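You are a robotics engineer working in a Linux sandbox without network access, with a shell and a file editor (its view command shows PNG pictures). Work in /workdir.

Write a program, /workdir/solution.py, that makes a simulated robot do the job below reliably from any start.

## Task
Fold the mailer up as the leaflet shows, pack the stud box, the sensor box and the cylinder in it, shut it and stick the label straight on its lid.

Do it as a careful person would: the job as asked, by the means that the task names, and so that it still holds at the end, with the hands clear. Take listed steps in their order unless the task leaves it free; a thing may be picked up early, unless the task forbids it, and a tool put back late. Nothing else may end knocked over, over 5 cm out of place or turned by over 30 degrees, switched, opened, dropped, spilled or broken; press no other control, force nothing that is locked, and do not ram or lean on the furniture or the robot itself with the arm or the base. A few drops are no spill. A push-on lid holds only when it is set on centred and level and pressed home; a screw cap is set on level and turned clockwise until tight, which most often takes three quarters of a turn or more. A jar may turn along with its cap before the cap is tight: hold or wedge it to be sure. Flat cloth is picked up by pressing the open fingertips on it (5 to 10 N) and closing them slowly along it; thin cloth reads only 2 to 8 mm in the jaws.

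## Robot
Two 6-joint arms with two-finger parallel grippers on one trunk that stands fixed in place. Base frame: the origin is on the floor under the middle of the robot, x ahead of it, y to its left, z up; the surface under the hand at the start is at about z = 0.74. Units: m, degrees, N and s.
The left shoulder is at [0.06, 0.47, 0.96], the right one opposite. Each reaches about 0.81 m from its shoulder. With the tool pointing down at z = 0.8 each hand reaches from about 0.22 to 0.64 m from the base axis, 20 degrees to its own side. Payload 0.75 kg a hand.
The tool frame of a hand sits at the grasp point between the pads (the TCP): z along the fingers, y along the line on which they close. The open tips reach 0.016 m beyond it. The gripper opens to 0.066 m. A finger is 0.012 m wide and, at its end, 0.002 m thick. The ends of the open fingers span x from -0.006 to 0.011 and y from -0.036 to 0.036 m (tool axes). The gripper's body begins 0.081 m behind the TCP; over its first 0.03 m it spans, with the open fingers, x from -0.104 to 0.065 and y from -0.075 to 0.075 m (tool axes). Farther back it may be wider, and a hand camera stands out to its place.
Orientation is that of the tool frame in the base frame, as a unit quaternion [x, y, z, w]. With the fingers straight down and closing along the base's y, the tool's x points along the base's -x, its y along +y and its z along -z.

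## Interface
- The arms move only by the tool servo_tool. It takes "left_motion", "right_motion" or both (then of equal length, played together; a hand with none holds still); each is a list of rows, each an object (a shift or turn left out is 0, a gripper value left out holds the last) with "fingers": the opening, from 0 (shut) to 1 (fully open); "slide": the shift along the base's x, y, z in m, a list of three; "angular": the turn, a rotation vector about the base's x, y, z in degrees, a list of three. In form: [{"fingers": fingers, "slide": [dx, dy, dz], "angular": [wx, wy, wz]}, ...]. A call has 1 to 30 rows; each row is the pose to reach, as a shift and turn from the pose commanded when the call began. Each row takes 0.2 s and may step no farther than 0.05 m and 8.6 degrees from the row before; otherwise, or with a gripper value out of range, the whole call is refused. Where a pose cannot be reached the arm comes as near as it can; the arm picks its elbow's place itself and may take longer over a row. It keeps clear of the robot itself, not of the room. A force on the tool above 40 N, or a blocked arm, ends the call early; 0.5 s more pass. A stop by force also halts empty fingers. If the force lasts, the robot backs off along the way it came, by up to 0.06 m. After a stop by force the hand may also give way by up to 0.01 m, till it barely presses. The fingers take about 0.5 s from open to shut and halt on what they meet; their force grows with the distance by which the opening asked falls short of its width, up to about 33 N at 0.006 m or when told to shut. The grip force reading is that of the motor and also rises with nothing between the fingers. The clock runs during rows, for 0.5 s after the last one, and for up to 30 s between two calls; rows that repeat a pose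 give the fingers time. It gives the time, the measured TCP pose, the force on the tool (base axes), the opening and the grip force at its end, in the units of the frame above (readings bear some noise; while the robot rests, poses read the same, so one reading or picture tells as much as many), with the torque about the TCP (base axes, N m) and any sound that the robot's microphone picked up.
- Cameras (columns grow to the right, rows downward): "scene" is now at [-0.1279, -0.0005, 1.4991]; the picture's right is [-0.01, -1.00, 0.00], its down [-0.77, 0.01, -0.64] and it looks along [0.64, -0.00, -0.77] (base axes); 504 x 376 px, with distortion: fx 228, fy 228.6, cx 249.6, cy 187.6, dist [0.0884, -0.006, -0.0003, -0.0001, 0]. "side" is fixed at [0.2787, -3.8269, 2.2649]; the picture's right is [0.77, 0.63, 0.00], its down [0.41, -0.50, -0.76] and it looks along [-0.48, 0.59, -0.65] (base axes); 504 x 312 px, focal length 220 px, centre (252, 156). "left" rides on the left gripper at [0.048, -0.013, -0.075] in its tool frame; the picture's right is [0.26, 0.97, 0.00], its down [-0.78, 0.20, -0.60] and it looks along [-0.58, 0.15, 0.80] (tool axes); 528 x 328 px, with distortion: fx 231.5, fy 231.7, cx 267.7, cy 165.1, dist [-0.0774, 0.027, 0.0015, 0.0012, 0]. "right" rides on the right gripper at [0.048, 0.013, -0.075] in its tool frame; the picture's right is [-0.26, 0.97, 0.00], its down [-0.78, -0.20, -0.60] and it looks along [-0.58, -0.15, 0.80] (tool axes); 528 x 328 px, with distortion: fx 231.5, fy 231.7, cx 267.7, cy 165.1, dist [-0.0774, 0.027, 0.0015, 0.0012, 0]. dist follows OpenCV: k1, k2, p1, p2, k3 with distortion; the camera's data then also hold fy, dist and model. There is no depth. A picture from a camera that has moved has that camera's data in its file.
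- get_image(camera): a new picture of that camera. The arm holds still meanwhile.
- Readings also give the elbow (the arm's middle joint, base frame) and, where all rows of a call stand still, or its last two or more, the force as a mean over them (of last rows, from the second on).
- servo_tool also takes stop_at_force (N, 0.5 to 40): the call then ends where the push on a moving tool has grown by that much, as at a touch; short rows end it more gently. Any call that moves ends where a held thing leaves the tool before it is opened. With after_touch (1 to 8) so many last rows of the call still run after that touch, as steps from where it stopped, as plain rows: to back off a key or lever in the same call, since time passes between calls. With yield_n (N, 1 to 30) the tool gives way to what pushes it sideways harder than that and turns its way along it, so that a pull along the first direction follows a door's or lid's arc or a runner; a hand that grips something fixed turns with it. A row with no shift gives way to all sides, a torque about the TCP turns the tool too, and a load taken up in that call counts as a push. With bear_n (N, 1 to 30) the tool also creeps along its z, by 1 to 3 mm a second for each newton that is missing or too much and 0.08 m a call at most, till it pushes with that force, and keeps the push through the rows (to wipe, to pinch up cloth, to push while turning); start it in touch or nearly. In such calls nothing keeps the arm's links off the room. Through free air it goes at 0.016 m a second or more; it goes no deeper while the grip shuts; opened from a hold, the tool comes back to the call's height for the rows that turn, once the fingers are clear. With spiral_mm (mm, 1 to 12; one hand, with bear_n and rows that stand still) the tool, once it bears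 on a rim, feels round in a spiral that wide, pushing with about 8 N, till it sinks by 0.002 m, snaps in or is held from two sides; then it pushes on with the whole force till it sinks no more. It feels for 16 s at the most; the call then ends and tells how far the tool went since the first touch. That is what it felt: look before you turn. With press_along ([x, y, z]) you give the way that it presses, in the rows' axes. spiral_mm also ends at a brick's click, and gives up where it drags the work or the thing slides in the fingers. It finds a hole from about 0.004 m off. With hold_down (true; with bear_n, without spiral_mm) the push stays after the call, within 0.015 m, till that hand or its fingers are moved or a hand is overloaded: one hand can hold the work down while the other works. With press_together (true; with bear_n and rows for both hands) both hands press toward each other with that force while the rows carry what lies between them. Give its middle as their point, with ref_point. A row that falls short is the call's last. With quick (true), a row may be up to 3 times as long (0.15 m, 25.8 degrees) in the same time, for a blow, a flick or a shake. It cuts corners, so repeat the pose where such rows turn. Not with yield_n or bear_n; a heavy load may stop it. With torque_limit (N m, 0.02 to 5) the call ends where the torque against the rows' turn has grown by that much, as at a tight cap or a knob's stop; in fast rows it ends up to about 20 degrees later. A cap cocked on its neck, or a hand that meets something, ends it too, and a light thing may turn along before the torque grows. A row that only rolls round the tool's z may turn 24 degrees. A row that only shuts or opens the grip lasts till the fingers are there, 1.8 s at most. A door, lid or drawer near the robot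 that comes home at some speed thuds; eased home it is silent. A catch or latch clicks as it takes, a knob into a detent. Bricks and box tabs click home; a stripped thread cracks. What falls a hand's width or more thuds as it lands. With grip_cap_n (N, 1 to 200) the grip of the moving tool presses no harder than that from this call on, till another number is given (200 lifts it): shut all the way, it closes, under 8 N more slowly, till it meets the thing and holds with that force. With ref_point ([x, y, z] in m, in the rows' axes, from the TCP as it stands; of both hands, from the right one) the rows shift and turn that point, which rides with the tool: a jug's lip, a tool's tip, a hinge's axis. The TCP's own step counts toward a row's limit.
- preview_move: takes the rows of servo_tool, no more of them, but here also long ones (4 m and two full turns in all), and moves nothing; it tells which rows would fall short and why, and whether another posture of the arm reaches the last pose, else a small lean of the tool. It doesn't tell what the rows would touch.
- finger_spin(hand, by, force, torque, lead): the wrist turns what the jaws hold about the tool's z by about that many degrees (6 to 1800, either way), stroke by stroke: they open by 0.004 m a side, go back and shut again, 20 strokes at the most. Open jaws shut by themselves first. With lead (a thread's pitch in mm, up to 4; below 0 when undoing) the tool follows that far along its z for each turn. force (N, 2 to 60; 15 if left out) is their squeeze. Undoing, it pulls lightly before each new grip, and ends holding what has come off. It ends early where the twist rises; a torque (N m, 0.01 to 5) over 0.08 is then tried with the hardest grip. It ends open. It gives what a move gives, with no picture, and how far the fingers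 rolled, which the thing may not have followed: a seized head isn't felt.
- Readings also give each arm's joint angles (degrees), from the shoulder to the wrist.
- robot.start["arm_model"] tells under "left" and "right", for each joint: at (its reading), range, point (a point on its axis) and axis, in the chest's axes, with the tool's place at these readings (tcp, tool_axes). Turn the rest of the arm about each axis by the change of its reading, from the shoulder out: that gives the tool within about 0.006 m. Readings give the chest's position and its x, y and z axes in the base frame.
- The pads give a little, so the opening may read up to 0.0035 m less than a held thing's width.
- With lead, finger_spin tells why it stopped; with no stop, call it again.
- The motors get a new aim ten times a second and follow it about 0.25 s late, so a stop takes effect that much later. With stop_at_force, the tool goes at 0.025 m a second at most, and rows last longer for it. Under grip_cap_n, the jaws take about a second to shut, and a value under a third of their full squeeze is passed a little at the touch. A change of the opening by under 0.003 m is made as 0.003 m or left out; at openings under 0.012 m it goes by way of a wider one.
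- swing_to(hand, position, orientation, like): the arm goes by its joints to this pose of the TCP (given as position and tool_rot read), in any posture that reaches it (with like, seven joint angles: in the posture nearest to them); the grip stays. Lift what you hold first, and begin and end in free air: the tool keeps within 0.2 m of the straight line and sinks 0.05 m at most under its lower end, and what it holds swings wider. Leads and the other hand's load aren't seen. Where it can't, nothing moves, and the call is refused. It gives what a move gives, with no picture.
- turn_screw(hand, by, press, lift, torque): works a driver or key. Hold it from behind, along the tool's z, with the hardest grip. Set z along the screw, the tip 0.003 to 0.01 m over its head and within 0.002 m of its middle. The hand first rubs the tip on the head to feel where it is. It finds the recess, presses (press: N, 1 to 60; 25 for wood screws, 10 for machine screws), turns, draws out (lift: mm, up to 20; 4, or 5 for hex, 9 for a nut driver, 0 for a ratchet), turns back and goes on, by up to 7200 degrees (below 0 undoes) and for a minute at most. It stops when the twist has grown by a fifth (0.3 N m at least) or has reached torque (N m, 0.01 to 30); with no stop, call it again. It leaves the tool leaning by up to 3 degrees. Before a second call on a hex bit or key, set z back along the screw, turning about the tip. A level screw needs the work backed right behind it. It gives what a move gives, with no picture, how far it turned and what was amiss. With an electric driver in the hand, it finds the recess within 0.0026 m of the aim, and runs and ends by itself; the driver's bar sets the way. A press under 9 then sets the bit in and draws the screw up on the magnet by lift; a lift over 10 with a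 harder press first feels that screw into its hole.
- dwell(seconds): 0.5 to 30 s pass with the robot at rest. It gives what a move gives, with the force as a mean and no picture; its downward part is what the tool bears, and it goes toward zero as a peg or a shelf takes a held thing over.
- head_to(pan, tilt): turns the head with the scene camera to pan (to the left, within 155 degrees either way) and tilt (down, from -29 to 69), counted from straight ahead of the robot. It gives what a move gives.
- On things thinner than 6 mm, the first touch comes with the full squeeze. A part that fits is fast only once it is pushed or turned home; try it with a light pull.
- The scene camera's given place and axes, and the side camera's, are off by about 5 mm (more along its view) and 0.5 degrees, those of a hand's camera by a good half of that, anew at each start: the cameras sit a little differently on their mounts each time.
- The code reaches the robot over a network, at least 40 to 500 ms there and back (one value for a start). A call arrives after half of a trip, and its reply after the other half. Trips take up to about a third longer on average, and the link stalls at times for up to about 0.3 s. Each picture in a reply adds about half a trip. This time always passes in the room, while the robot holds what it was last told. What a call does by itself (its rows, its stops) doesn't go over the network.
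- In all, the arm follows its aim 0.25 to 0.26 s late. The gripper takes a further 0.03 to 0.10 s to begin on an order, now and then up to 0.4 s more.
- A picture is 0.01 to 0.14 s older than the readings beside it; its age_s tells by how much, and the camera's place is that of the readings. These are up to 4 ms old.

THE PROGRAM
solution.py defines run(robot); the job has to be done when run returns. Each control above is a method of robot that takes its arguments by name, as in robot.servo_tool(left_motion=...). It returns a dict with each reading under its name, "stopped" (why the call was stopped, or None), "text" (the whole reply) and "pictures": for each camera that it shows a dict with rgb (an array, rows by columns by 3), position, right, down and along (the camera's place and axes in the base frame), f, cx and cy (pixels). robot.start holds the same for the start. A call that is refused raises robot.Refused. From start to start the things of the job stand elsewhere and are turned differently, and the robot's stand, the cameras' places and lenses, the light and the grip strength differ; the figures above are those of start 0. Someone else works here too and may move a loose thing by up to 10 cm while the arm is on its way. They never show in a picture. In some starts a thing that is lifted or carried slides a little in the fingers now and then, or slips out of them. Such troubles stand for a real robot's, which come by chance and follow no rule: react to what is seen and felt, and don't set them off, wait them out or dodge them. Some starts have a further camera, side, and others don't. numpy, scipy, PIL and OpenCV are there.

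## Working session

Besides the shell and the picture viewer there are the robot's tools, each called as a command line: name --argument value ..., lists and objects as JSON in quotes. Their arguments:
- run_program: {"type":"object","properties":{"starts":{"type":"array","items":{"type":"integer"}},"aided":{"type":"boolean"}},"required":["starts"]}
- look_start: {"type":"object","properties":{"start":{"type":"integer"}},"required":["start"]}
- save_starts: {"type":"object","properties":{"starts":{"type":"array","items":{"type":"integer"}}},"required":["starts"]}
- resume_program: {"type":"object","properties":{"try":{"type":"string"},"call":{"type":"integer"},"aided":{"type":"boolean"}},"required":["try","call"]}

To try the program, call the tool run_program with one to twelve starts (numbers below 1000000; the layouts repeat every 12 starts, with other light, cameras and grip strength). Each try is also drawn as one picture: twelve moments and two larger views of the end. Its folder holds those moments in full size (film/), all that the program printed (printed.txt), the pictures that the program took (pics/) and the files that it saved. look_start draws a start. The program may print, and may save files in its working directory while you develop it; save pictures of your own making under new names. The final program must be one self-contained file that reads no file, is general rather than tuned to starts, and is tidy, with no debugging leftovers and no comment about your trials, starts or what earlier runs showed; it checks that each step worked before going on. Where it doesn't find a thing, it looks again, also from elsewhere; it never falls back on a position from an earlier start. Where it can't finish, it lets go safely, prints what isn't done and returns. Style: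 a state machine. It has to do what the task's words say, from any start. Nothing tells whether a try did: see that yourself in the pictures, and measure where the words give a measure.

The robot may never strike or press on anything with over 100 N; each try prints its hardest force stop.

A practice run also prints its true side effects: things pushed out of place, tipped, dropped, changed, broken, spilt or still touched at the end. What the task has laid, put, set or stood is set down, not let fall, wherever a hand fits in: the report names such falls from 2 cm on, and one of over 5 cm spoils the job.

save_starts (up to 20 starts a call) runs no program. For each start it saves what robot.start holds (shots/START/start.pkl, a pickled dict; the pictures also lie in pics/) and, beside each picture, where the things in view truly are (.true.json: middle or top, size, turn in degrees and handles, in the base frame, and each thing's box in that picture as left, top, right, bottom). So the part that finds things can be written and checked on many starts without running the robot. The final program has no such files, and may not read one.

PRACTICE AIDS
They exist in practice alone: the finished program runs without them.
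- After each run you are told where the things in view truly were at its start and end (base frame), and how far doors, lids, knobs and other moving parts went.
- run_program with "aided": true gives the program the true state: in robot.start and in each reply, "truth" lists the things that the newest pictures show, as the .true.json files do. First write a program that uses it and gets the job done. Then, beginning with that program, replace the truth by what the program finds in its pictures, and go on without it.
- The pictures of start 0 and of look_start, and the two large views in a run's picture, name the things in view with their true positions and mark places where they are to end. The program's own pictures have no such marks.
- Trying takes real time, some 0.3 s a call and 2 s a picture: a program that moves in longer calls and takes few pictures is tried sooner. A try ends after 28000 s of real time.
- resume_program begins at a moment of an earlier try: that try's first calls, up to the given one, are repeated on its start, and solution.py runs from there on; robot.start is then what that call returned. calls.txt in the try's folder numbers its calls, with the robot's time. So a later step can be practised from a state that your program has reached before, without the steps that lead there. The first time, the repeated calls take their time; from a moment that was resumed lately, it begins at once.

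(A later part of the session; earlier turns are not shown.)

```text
truly, at the start (base frame, m): mailer middle [0.34, 0.113, 0.741], turned -105.0 degrees; stud box middle [0.487, 0.424, 0.749], turned -35.0 degrees; mailer inside top [0.343, 0.112, 0.743], turned -105.0 degrees; sensor box middle [0.281, 0.397, 0.748], turned -134.0 degrees; cylinder middle [0.52, 0.246, 0.748], turned -135.0 degrees; label middle [0.311, -0.325, 0.815], turned -88.0 degrees; mailer left inner wall middle [0.392, 0.305, 0.741], turned to 0.0 degrees (shut 90.0, open 0.0); mailer left wall top middle [0.383, 0.272, 0.741], turned to 0.0 degrees (shut 90.0, open 0.0); mailer left outer wall middle [0.374, 0.238, 0.741], turned to -0.0 degrees (shut 90.0, open 0.0); mailer left front ear middle [0.288, 0.252, 0.741], turned to -0.0 degrees (shut 90.0, open 0.0); mailer left back ear middle [0.455, 0.206, 0.741], turned to 0.0 degrees (shut 90.0, open 0.0); mailer right outer wall middle [0.305, -0.012, 0.741], turned to -0.0 degrees (shut 90.0, open 0.0); mailer right wall top middle [0.296, -0.046, 0.741], turned to 0.0 degrees (shut 90.0, open 0.0); mailer right inner wall middle [0.287, -0.079, 0.741], turned to 0.0 degrees (shut 90.0, open 0.0); mailer right front ear middle [0.224, 0.02, 0.741], turned to -0.0 degrees (shut 90.0, open 0.0); mailer right back ear middle [0.392, -0.025, 0.741], turned to 0.0 degrees (shut 90.0, open 0.0)
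truly, at the end (base frame, m): label middle [0.34, 0.038, 0.804], turned -90.0 degrees; label feeder middle [0.356, -0.323, 0.777], turned -88.0 degrees; mailer left wall top middle [0.342, 0.156, 0.805], turned to 89.8 degrees (shut 90.0, open 0.0); mailer left outer wall middle [0.342, 0.159, 0.773], turned to 89.6 degrees (shut 90.0, open 0.0); mailer left inner wall middle [0.342, 0.152, 0.774], turned to 89.5 degrees (shut 90.0, open 0.0); mailer left lid wing middle [0.343, 0.148, 0.779], turned to 89.6 degrees (shut 90.0, open 0.0); orange sensor plug middle [0.531, -0.573, 0.765], turned -90.0 degrees; mailer lid middle [0.343, 0.06, 0.802], turned to 91.5 degrees (shut 90.0, open 0.0); mailer front wall middle [0.286, 0.06, 0.773], turned to 89.4 degrees (shut 90.0, open 0.0); mailer back wall middle [0.398, 0.061, 0.773], turned to 90.9 degrees (shut 90.0, open 0.0); mailer right wall top middle [0.343, -0.035, 0.805], turned to 90.0 degrees (shut 90.0, open 0.0); orange sensor plug middle [0.531, -0.727, 0.765], turned -90.0 degrees
truly, parts that move: mailer left inner wall turns from 90 (shut) to 0 (open) degrees: 0 at the start, -2.4 to 110.2 on the way, 89.5 at the end; mailer left wall top turns from 90 (shut) to 0 (open) degrees: 0 at the start, -2.8 to 99.2 on the way, 89.8 at the end; mailer left outer wall turns from 90 (shut) to 0 (open) degrees: -0 at the start, -0 to 93.4 on the way, 89.6 at the end; mailer left front ear turns from 90 (shut) to 0 (open) degrees: -0 at the start, -37.2 to 150 on the way, 89.5 at the end; mailer left back ear turns from 90 (shut) to 0 (open) degrees: 0 at the start, -28 to 144.6 on the way, 89.5 at the end; mailer right outer wall turns from 90 (shut) to 0 (open) degrees: -0 at the start, -0 to 90.4 on the way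, 89.6 at the end; mailer right wall top turns from 90 (shut) to 0 (open) degrees: 0 at the start, -0.1 to 99.4 on the way, 90 at the end; mailer right inner wall turns from 90 (shut) to 0 (open) degrees: 0 at the start, -6.1 to 110.1 on the way, 89.4 at the end
make room: a move was cut short (stopped in row 3 (left hand): the held thing left the tool; the commanded pose is now the measured one)

start 214: the program ran to its end; ended at 1493 s after 656 calls; force stops 1, the hardest at 40 N; side effects: none; picture: runs/112_start214/film.png
truly, at the start (base frame, m): mailer middle [0.317, 0.01, 0.741], turned -98.0 degrees; stud box middle [0.335, 0.349, 0.749], turned -84.0 degrees; mailer inside top [0.321, 0.01, 0.743], turned -98.0 degrees; sensor box middle [0.548, 0.226, 0.748], turned 166.0 degrees; cylinder middle [0.428, 0.443, 0.748], turned 1.0 degrees; label middle [0.412, -0.266, 0.815], turned -126.0 degrees; mailer back wall middle [0.404, -0.002, 0.741], turned to -0.0 degrees (shut 90.0, open 0.0); mailer right back ear middle [0.386, -0.121, 0.741], turned to 0.0 degrees (shut 90.0, open 0.0); mailer right outer wall middle [0.299, -0.118, 0.741], turned to -0.0 degrees (shut 90.0, open 0.0); mailer front wall middle [0.23, 0.023, 0.741], turned to 0.0 degrees (shut 90.0, open 0.0); mailer right wall top middle [0.294, -0.153, 0.741], turned to 0.0 degrees (shut 90.0, open 0.0); mailer lid middle [0.489, -0.014, 0.741], turned to -0.0 degrees (shut 90.0, open 0.0); mailer right front ear middle [0.214, -0.096, 0.741], turned to -0.0 degrees (shut 90.0, open 0.0); mailer right lid wing middle [0.474, -0.123, 0.741], turned to 0.0 degrees (shut 90.0, open 0.0); mailer right inner wall middle [0.289, -0.187, 0.741], turned to 0.0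 degrees (shut 90.0, open 0.0); mailer left back ear middle [0.419, 0.117, 0.741], turned to 0.0 degrees (shut 90.0, open 0.0)
truly, at the end (base frame, m): mailer middle [0.352, 0.082, 0.741], turned -90.0 degrees; mailer inside top [0.356, 0.082, 0.743], turned -90.0 degrees; label middle [0.352, 0.059, 0.804], turned -92.0 degrees; label feeder middle [0.448, -0.292, 0.777], turned -125.0 degrees; mailer left wall top middle [0.353, 0.177, 0.804], turned to 91.1 degrees (shut 90.0, open 0.0); mailer left outer wall middle [0.353, 0.18, 0.773], turned to 89.6 degrees (shut 90.0, open 0.0); mailer left inner wall middle [0.353, 0.173, 0.773], turned to 88.2 degrees (shut 90.0, open 0.0); mailer left lid wing middle [0.354, 0.166, 0.779], turned to 96.7 degrees (shut 90.0, open 0.0); orange sensor plug middle [0.531, -0.573, 0.765], turned -90.0 degrees; mailer lid middle [0.353, 0.082, 0.802], turned to 91.5 degrees (shut 90.0, open 0.0); mailer front wall middle [0.295, 0.082, 0.773], turned to 89.4 degrees (shut 90.0, open 0.0); mailer back wall middle [0.408, 0.081, 0.773], turned to 90.9 degrees (shut 90.0, open 0.0)
truly, parts that move: mailer back wall turns from 90 (shut) to 0 (open) degrees: -0 at the start, -0 to 134.2 on the way, 90.9 at the end; mailer right back ear turns from 90 (shut) to 0 (open) degrees: 0 at the start, -23.8 to 138.8 on the way, 89.5 at the end; mailer right outer wall turns from 90 (shut) to 0 (open) degrees: -0 at the start, -0 to 90.4 on the way, 89.6 at the end; mailer front wall turns from 90 (shut) to 0 (open) degrees: 0 at the start, 0 to 148.6 on the way, 89.4 at the end; mailer right wall top turns from 90 (shut) to 0 (open) degrees: 0 at the start, -3.7 to 98 on the way, 90.6 at the end; mailer lid turns from 90 (shut)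 to 0 (open) degrees: -0 at the start, -80.1 to 91.5 on the way, 91.5 at the end; mailer right front ear turns from 90 (shut) to 0 (open) degrees: -0 at the start, -28.3 to 157.6 on the way, 89.5 at the end; mailer right lid wing turns from 90 (shut) to 0 (open) degrees: 0 at the start, 0 to 172 on the way, 97.3 at the end

start 215: the program ran to its end; ended at 1236 s after 680 calls; force stops 0; side effects: none; picture: runs/112_start215/film.png
truly, at the start (base frame, m): mailer middle [0.307, 0.045, 0.741], turned -88.0 degrees; stud box middle [0.276, 0.355, 0.749], turned -68.0 degrees; mailer inside top [0.311, 0.045, 0.743], turned -88.0 degrees; sensor box middle [0.373, 0.356, 0.748], turned -68.0 degrees; cylinder middle [0.478, 0.301, 0.748], turned -88.0 degrees; label middle [0.282, -0.276, 0.815], turned -82.0 degrees; mailer right back ear middle [0.397, -0.073, 0.741], turned to 0.0 degrees (shut 90.0, open 0.0); mailer right outer wall middle [0.311, -0.085, 0.741], turned to -0.0 degrees (shut 90.0, open 0.0); mailer right wall top middle [0.312, -0.12, 0.741], turned to 0.0 degrees (shut 90.0, open 0.0); mailer back wall middle [0.396, 0.047, 0.741], turned to -0.0 degrees (shut 90.0, open 0.0); mailer left inner wall middle [0.302, 0.244, 0.741], turned to 0.0 degrees (shut 90.0, open 0.0); mailer right inner wall middle [0.313, -0.154, 0.741], turned to 0.0 degrees (shut 90.0, open 0.0); mailer left wall top middle [0.303, 0.209, 0.741], turned to 0.0 degrees (shut 90.0, open 0.0); mailer right front ear middle [0.224, -0.078, 0.741], turned to -0.0 degrees (shut 90.0, open 0.0); mailer right lid wing middle [0.485, -0.061, 0.741], turned to 0.0 degrees (shut 90.0, open 0.0); mailer left back ear middle [0.391, 0.167, 0.741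], turned to 0.0 degrees (shut 90.0, open 0.0)
truly, at the end (base frame, m): mailer middle [0.351, 0.087, 0.741], turned -90.0 degrees; mailer inside top [0.355, 0.087, 0.743], turned -90.0 degrees; label middle [0.35, 0.065, 0.804], turned -91.0 degrees; label feeder middle [0.327, -0.27, 0.777], turned -82.0 degrees; mailer left wall top middle [0.351, 0.182, 0.804], turned to 90.7 degrees (shut 90.0, open 0.0); mailer left outer wall middle [0.351, 0.185, 0.773], turned to 89.6 degrees (shut 90.0, open 0.0); mailer left inner wall middle [0.351, 0.178, 0.773], turned to 88.6 degrees (shut 90.0, open 0.0); mailer left lid wing middle [0.352, 0.172, 0.779], turned to 95.3 degrees (shut 90.0, open 0.0); orange sensor plug middle [0.531, -0.573, 0.765], turned -90.0 degrees; mailer lid middle [0.352, 0.087, 0.802], turned to 91.5 degrees (shut 90.0, open 0.0); mailer front wall middle [0.294, 0.087, 0.773], turned to 89.4 degrees (shut 90.0, open 0.0); mailer back wall middle [0.407, 0.087, 0.773], turned to 90.9 degrees (shut 90.0, open 0.0)
truly, parts that move: mailer right back ear turns from 90 (shut) to 0 (open) degrees: 0 at the start, -47.1 to 140.1 on the way, 89.5 at the end; mailer right outer wall turns from 90 (shut) to 0 (open) degrees: -0 at the start, -0 to 90.4 on the way, 89.6 at the end; mailer right wall top turns from 90 (shut) to 0 (open) degrees: 0 at the start, 0 to 99.4 on the way, 90.9 at the end; mailer back wall turns from 90 (shut) to 0 (open) degrees: -0 at the start, -0 to 133.3 on the way, 90.9 at the end; mailer left inner wall turns from 90 (shut) to 0 (open) degrees: 0 at the start, -1.2 to 108.9 on the way, 88.6 at the end; mailer right inner wall turns from 90 (shut) to 0 (open) degrees: 0 at the start, -1 to 108.8 on the way, 88.5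 at the end; mailer left wall top turns from 90 (shut) to 0 (open) degrees: 0 at the start, -1.4 to 98.7 on the way, 90.7 at the end; mailer right front ear turns from 90 (shut) to 0 (open) degrees: -0 at the start, -36.7 to 152.6 on the way, 89.5 at the end
```

```bash
cd /workdir && python3 dev/check.py 112; grep -n "def lock\|def right_lock\|def left_lock" -A24 src/90_job.py | head -70; sed -n '/^def seat_side_wall/,$p' src/60_fold.py
```

```text
208:    def lock_side(self, hand, easer=None):
209-        """Rolls a side wall over the ears and works it down till both its tabs are heard to go home."""
210-        outer, top, inner = (hand.side + ' ' + part for part in ('outer', 'top', 'inner'))
211-        heard = self.clicks_before.setdefault(hand.side, self.hands.clicks)
212-        caught = self.folds[outer] > 80       # rolled over already, with the tabs resting on the floor
213-        if not caught:
214-            raise_side_wall(hand, self.folds[outer], self.folds[top] + self.folds[inner])
215-        if easer:
216-            ease_back_wall(easer)
217-        if caught:
218-            hand.travel([0, 95, 100], astride(), 30)
219-            seat_side_wall(hand, 24)
220-            hold_side_wall(hand)
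221-        else:
222-            roll_side_wall(hand)
223-            if hand.lag() > 22:
224-                leave_side_wall(hand)
225-                raise Trouble('the %s wall does not roll over' % hand.side)
226-            squeeze_side_wall(hand)
227-        firm_wipe = functools.partial(wipe_side_wall, squeeze=9)
228-        for stroke in (nip_side_wall, wipe_side_wall, nip_side_wall, firm_wipe, squeeze_side_wall, nip_side_wall, firm_wipe):
229-            if self.hands.clicks < heard + 2:
230-                stroke(hand)
231-        if easer and self.hands.clicks >= heard + 2:
232-            easer.grip(30)
--
445:    def left_lock(self):
446-        for end in ('front', 'back'):
447-            ear = 'right %s ear' % end
448-            self.look(self.right, **{end: self.folds[end], ear: self.folds[ear]})
449-            upright_end_wall(self.right, end, self.folds[end], self.folds[ear])
450-            self.folds.update({end: 91, ear: 90})
451-            if end == 'back':
452-                self.look()
453-                self.lock_side(self.left, easer=self.right)
454-            self.right.grip(30)
455-            self.right.relax()
456-            self.right.back_off(50)
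457-        self.look(self.right, back=90, front=90)
458-        return 'right side'
459-
460-    def right_side(self):
461-        if self.is_locked('right'):
462-            return 'pack'
463-        self.hold_box()
464-        self.mailer.place = self.station(0.355, 0.11)
465-        self.left.go(([0, 95, 37], astride()), speed=60)
466-        self.left.go(([0, 95, 35], astride()), speed=30, load=[0, 0, -3])
467-        self.look(self.right, right_front_ear=80, right_back_ear=80)
468-        self.fold_ears(self.right)
469-        self.crease_side(self.right, self.left)
--
472:    def right_lock(self):
473-        self.lock_side(self.right)
474-        self.put_box()
475-        return 'pack'
476-
477-    def pack(self):
478-        self.centre_box()
479-        items = self.bench.items
480-        for name, place in self.packed.items():
481-            items[name].place = self.mailer.place.absolute(place)
482-        if not all(thing.place for thing in items.values()):
483-            self.find_items()
484-        self.packed = {name: self.mailer.place.relative(thing.place) for name, thing in items.items()
485-                       if name in self.packed or self.is_inside(thing.place)}
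486-        name = next((name for name in ITEMS if name not in self.packed), None)
487-        if name is None:
488-            return 'flap'
489-        hand = self.take_item(name)
def seat_side_wall(hand, force=20):
    """From above the double wall: presses on its top, with the fingertips across it."""
    axes = attitude(-90, 0, -2)
    hand.go(([0, 93, 82], axes), opening=20)
    hand.settle()
    hand.go(([0, 93, 66], axes), speed=30)
    hand.press([0, 0, -force])
    hand.let_go([0, 0, 40])


def hold_side_wall(hand):
    """Takes a double wall by its faces."""
    hand.travel([0, 95, 100], astride(), 34)
    hand.go(([0, 95, 36], astride()))
    hand.settle()
    hand.grip(0, rows=5)
```

View /workdir/pics/packed.png

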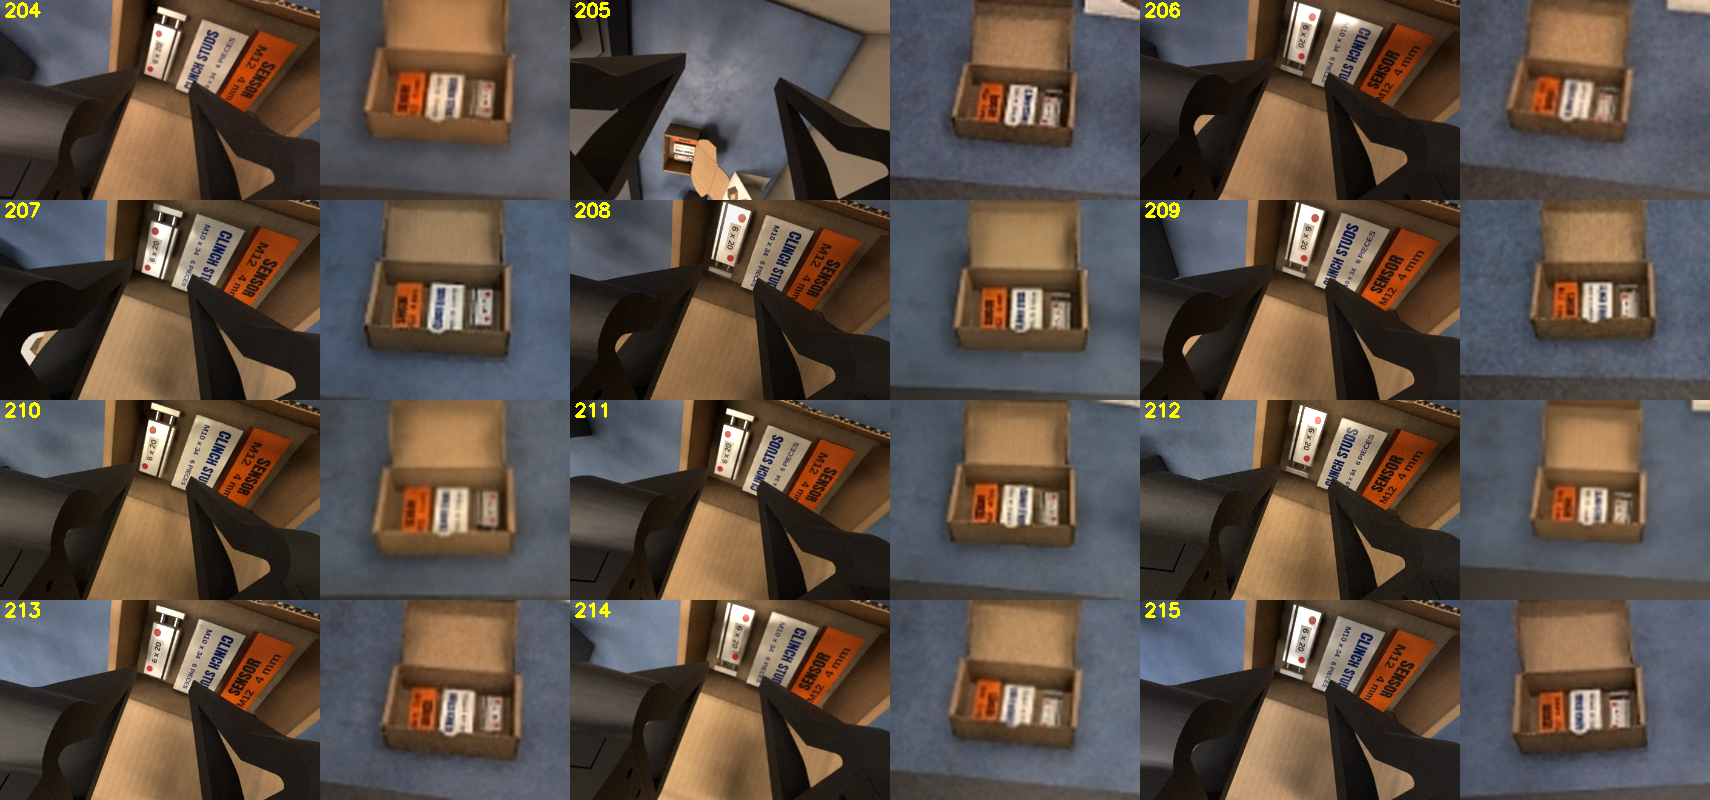

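View /workdir/pics/finished.png

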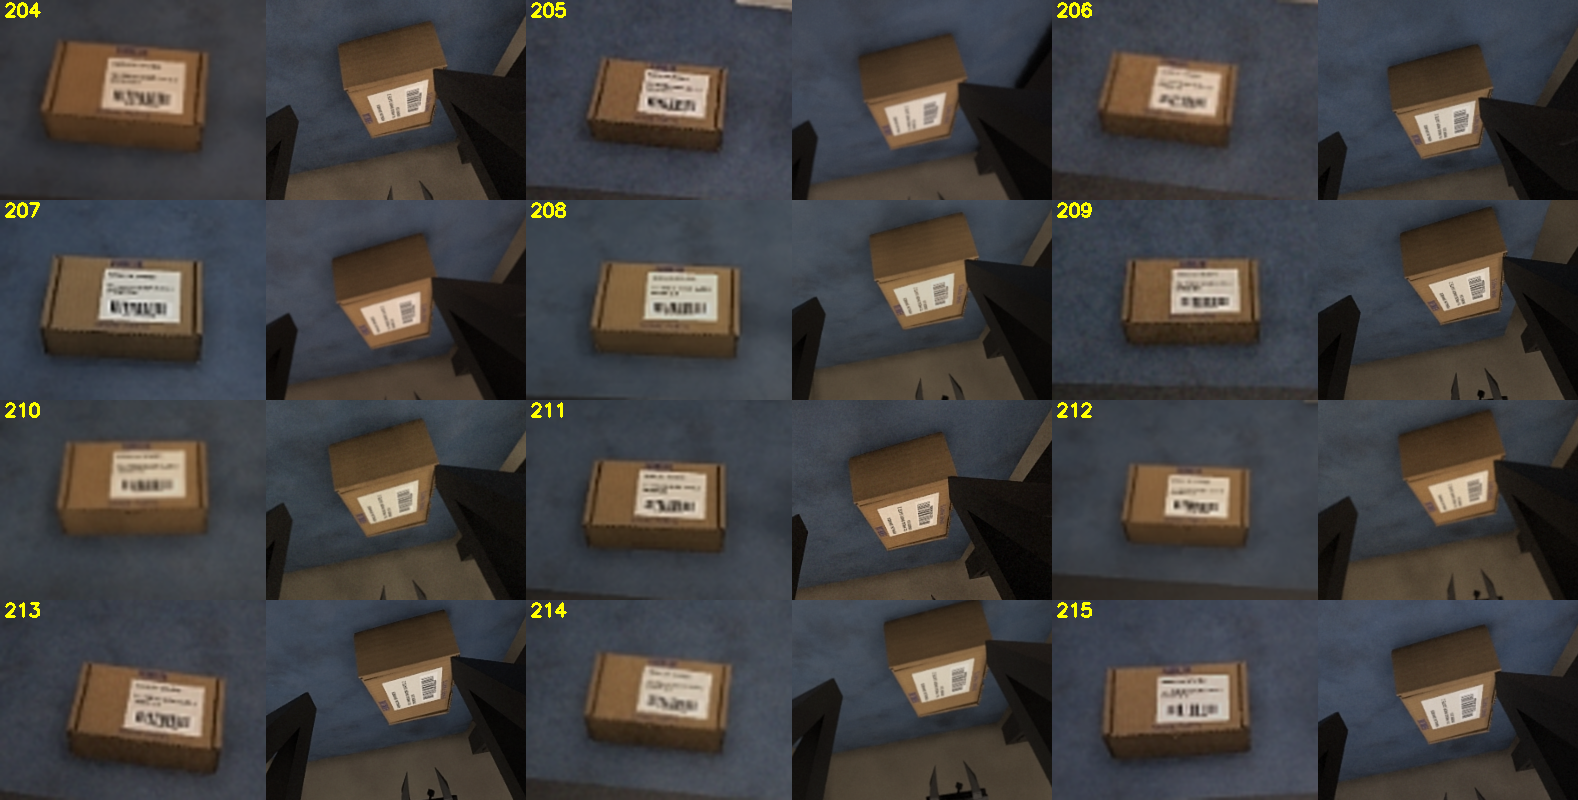

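```bash
cd /workdir && md5sum solution.py old/final_v4.py runs/112_start215/solution.py && grep -c "harness\|pickle\|truth\|open(" solution.py; tail -6 solution.py; grep -l "not done" runs/112_start*/printed.txt | wc -l
```

```text
685f8f8f51f00c894d6ca9675e1631de  solution.py
685f8f8f51f00c894d6ca9675e1631de  old/final_v4.py
685f8f8f51f00c894d6ca9675e1631de  runs/112_start215/solution.py
0


def run(robot):
    job, state = Job(robot), 'survey'
    while state != 'done':
        state = job.step(state)
0
```

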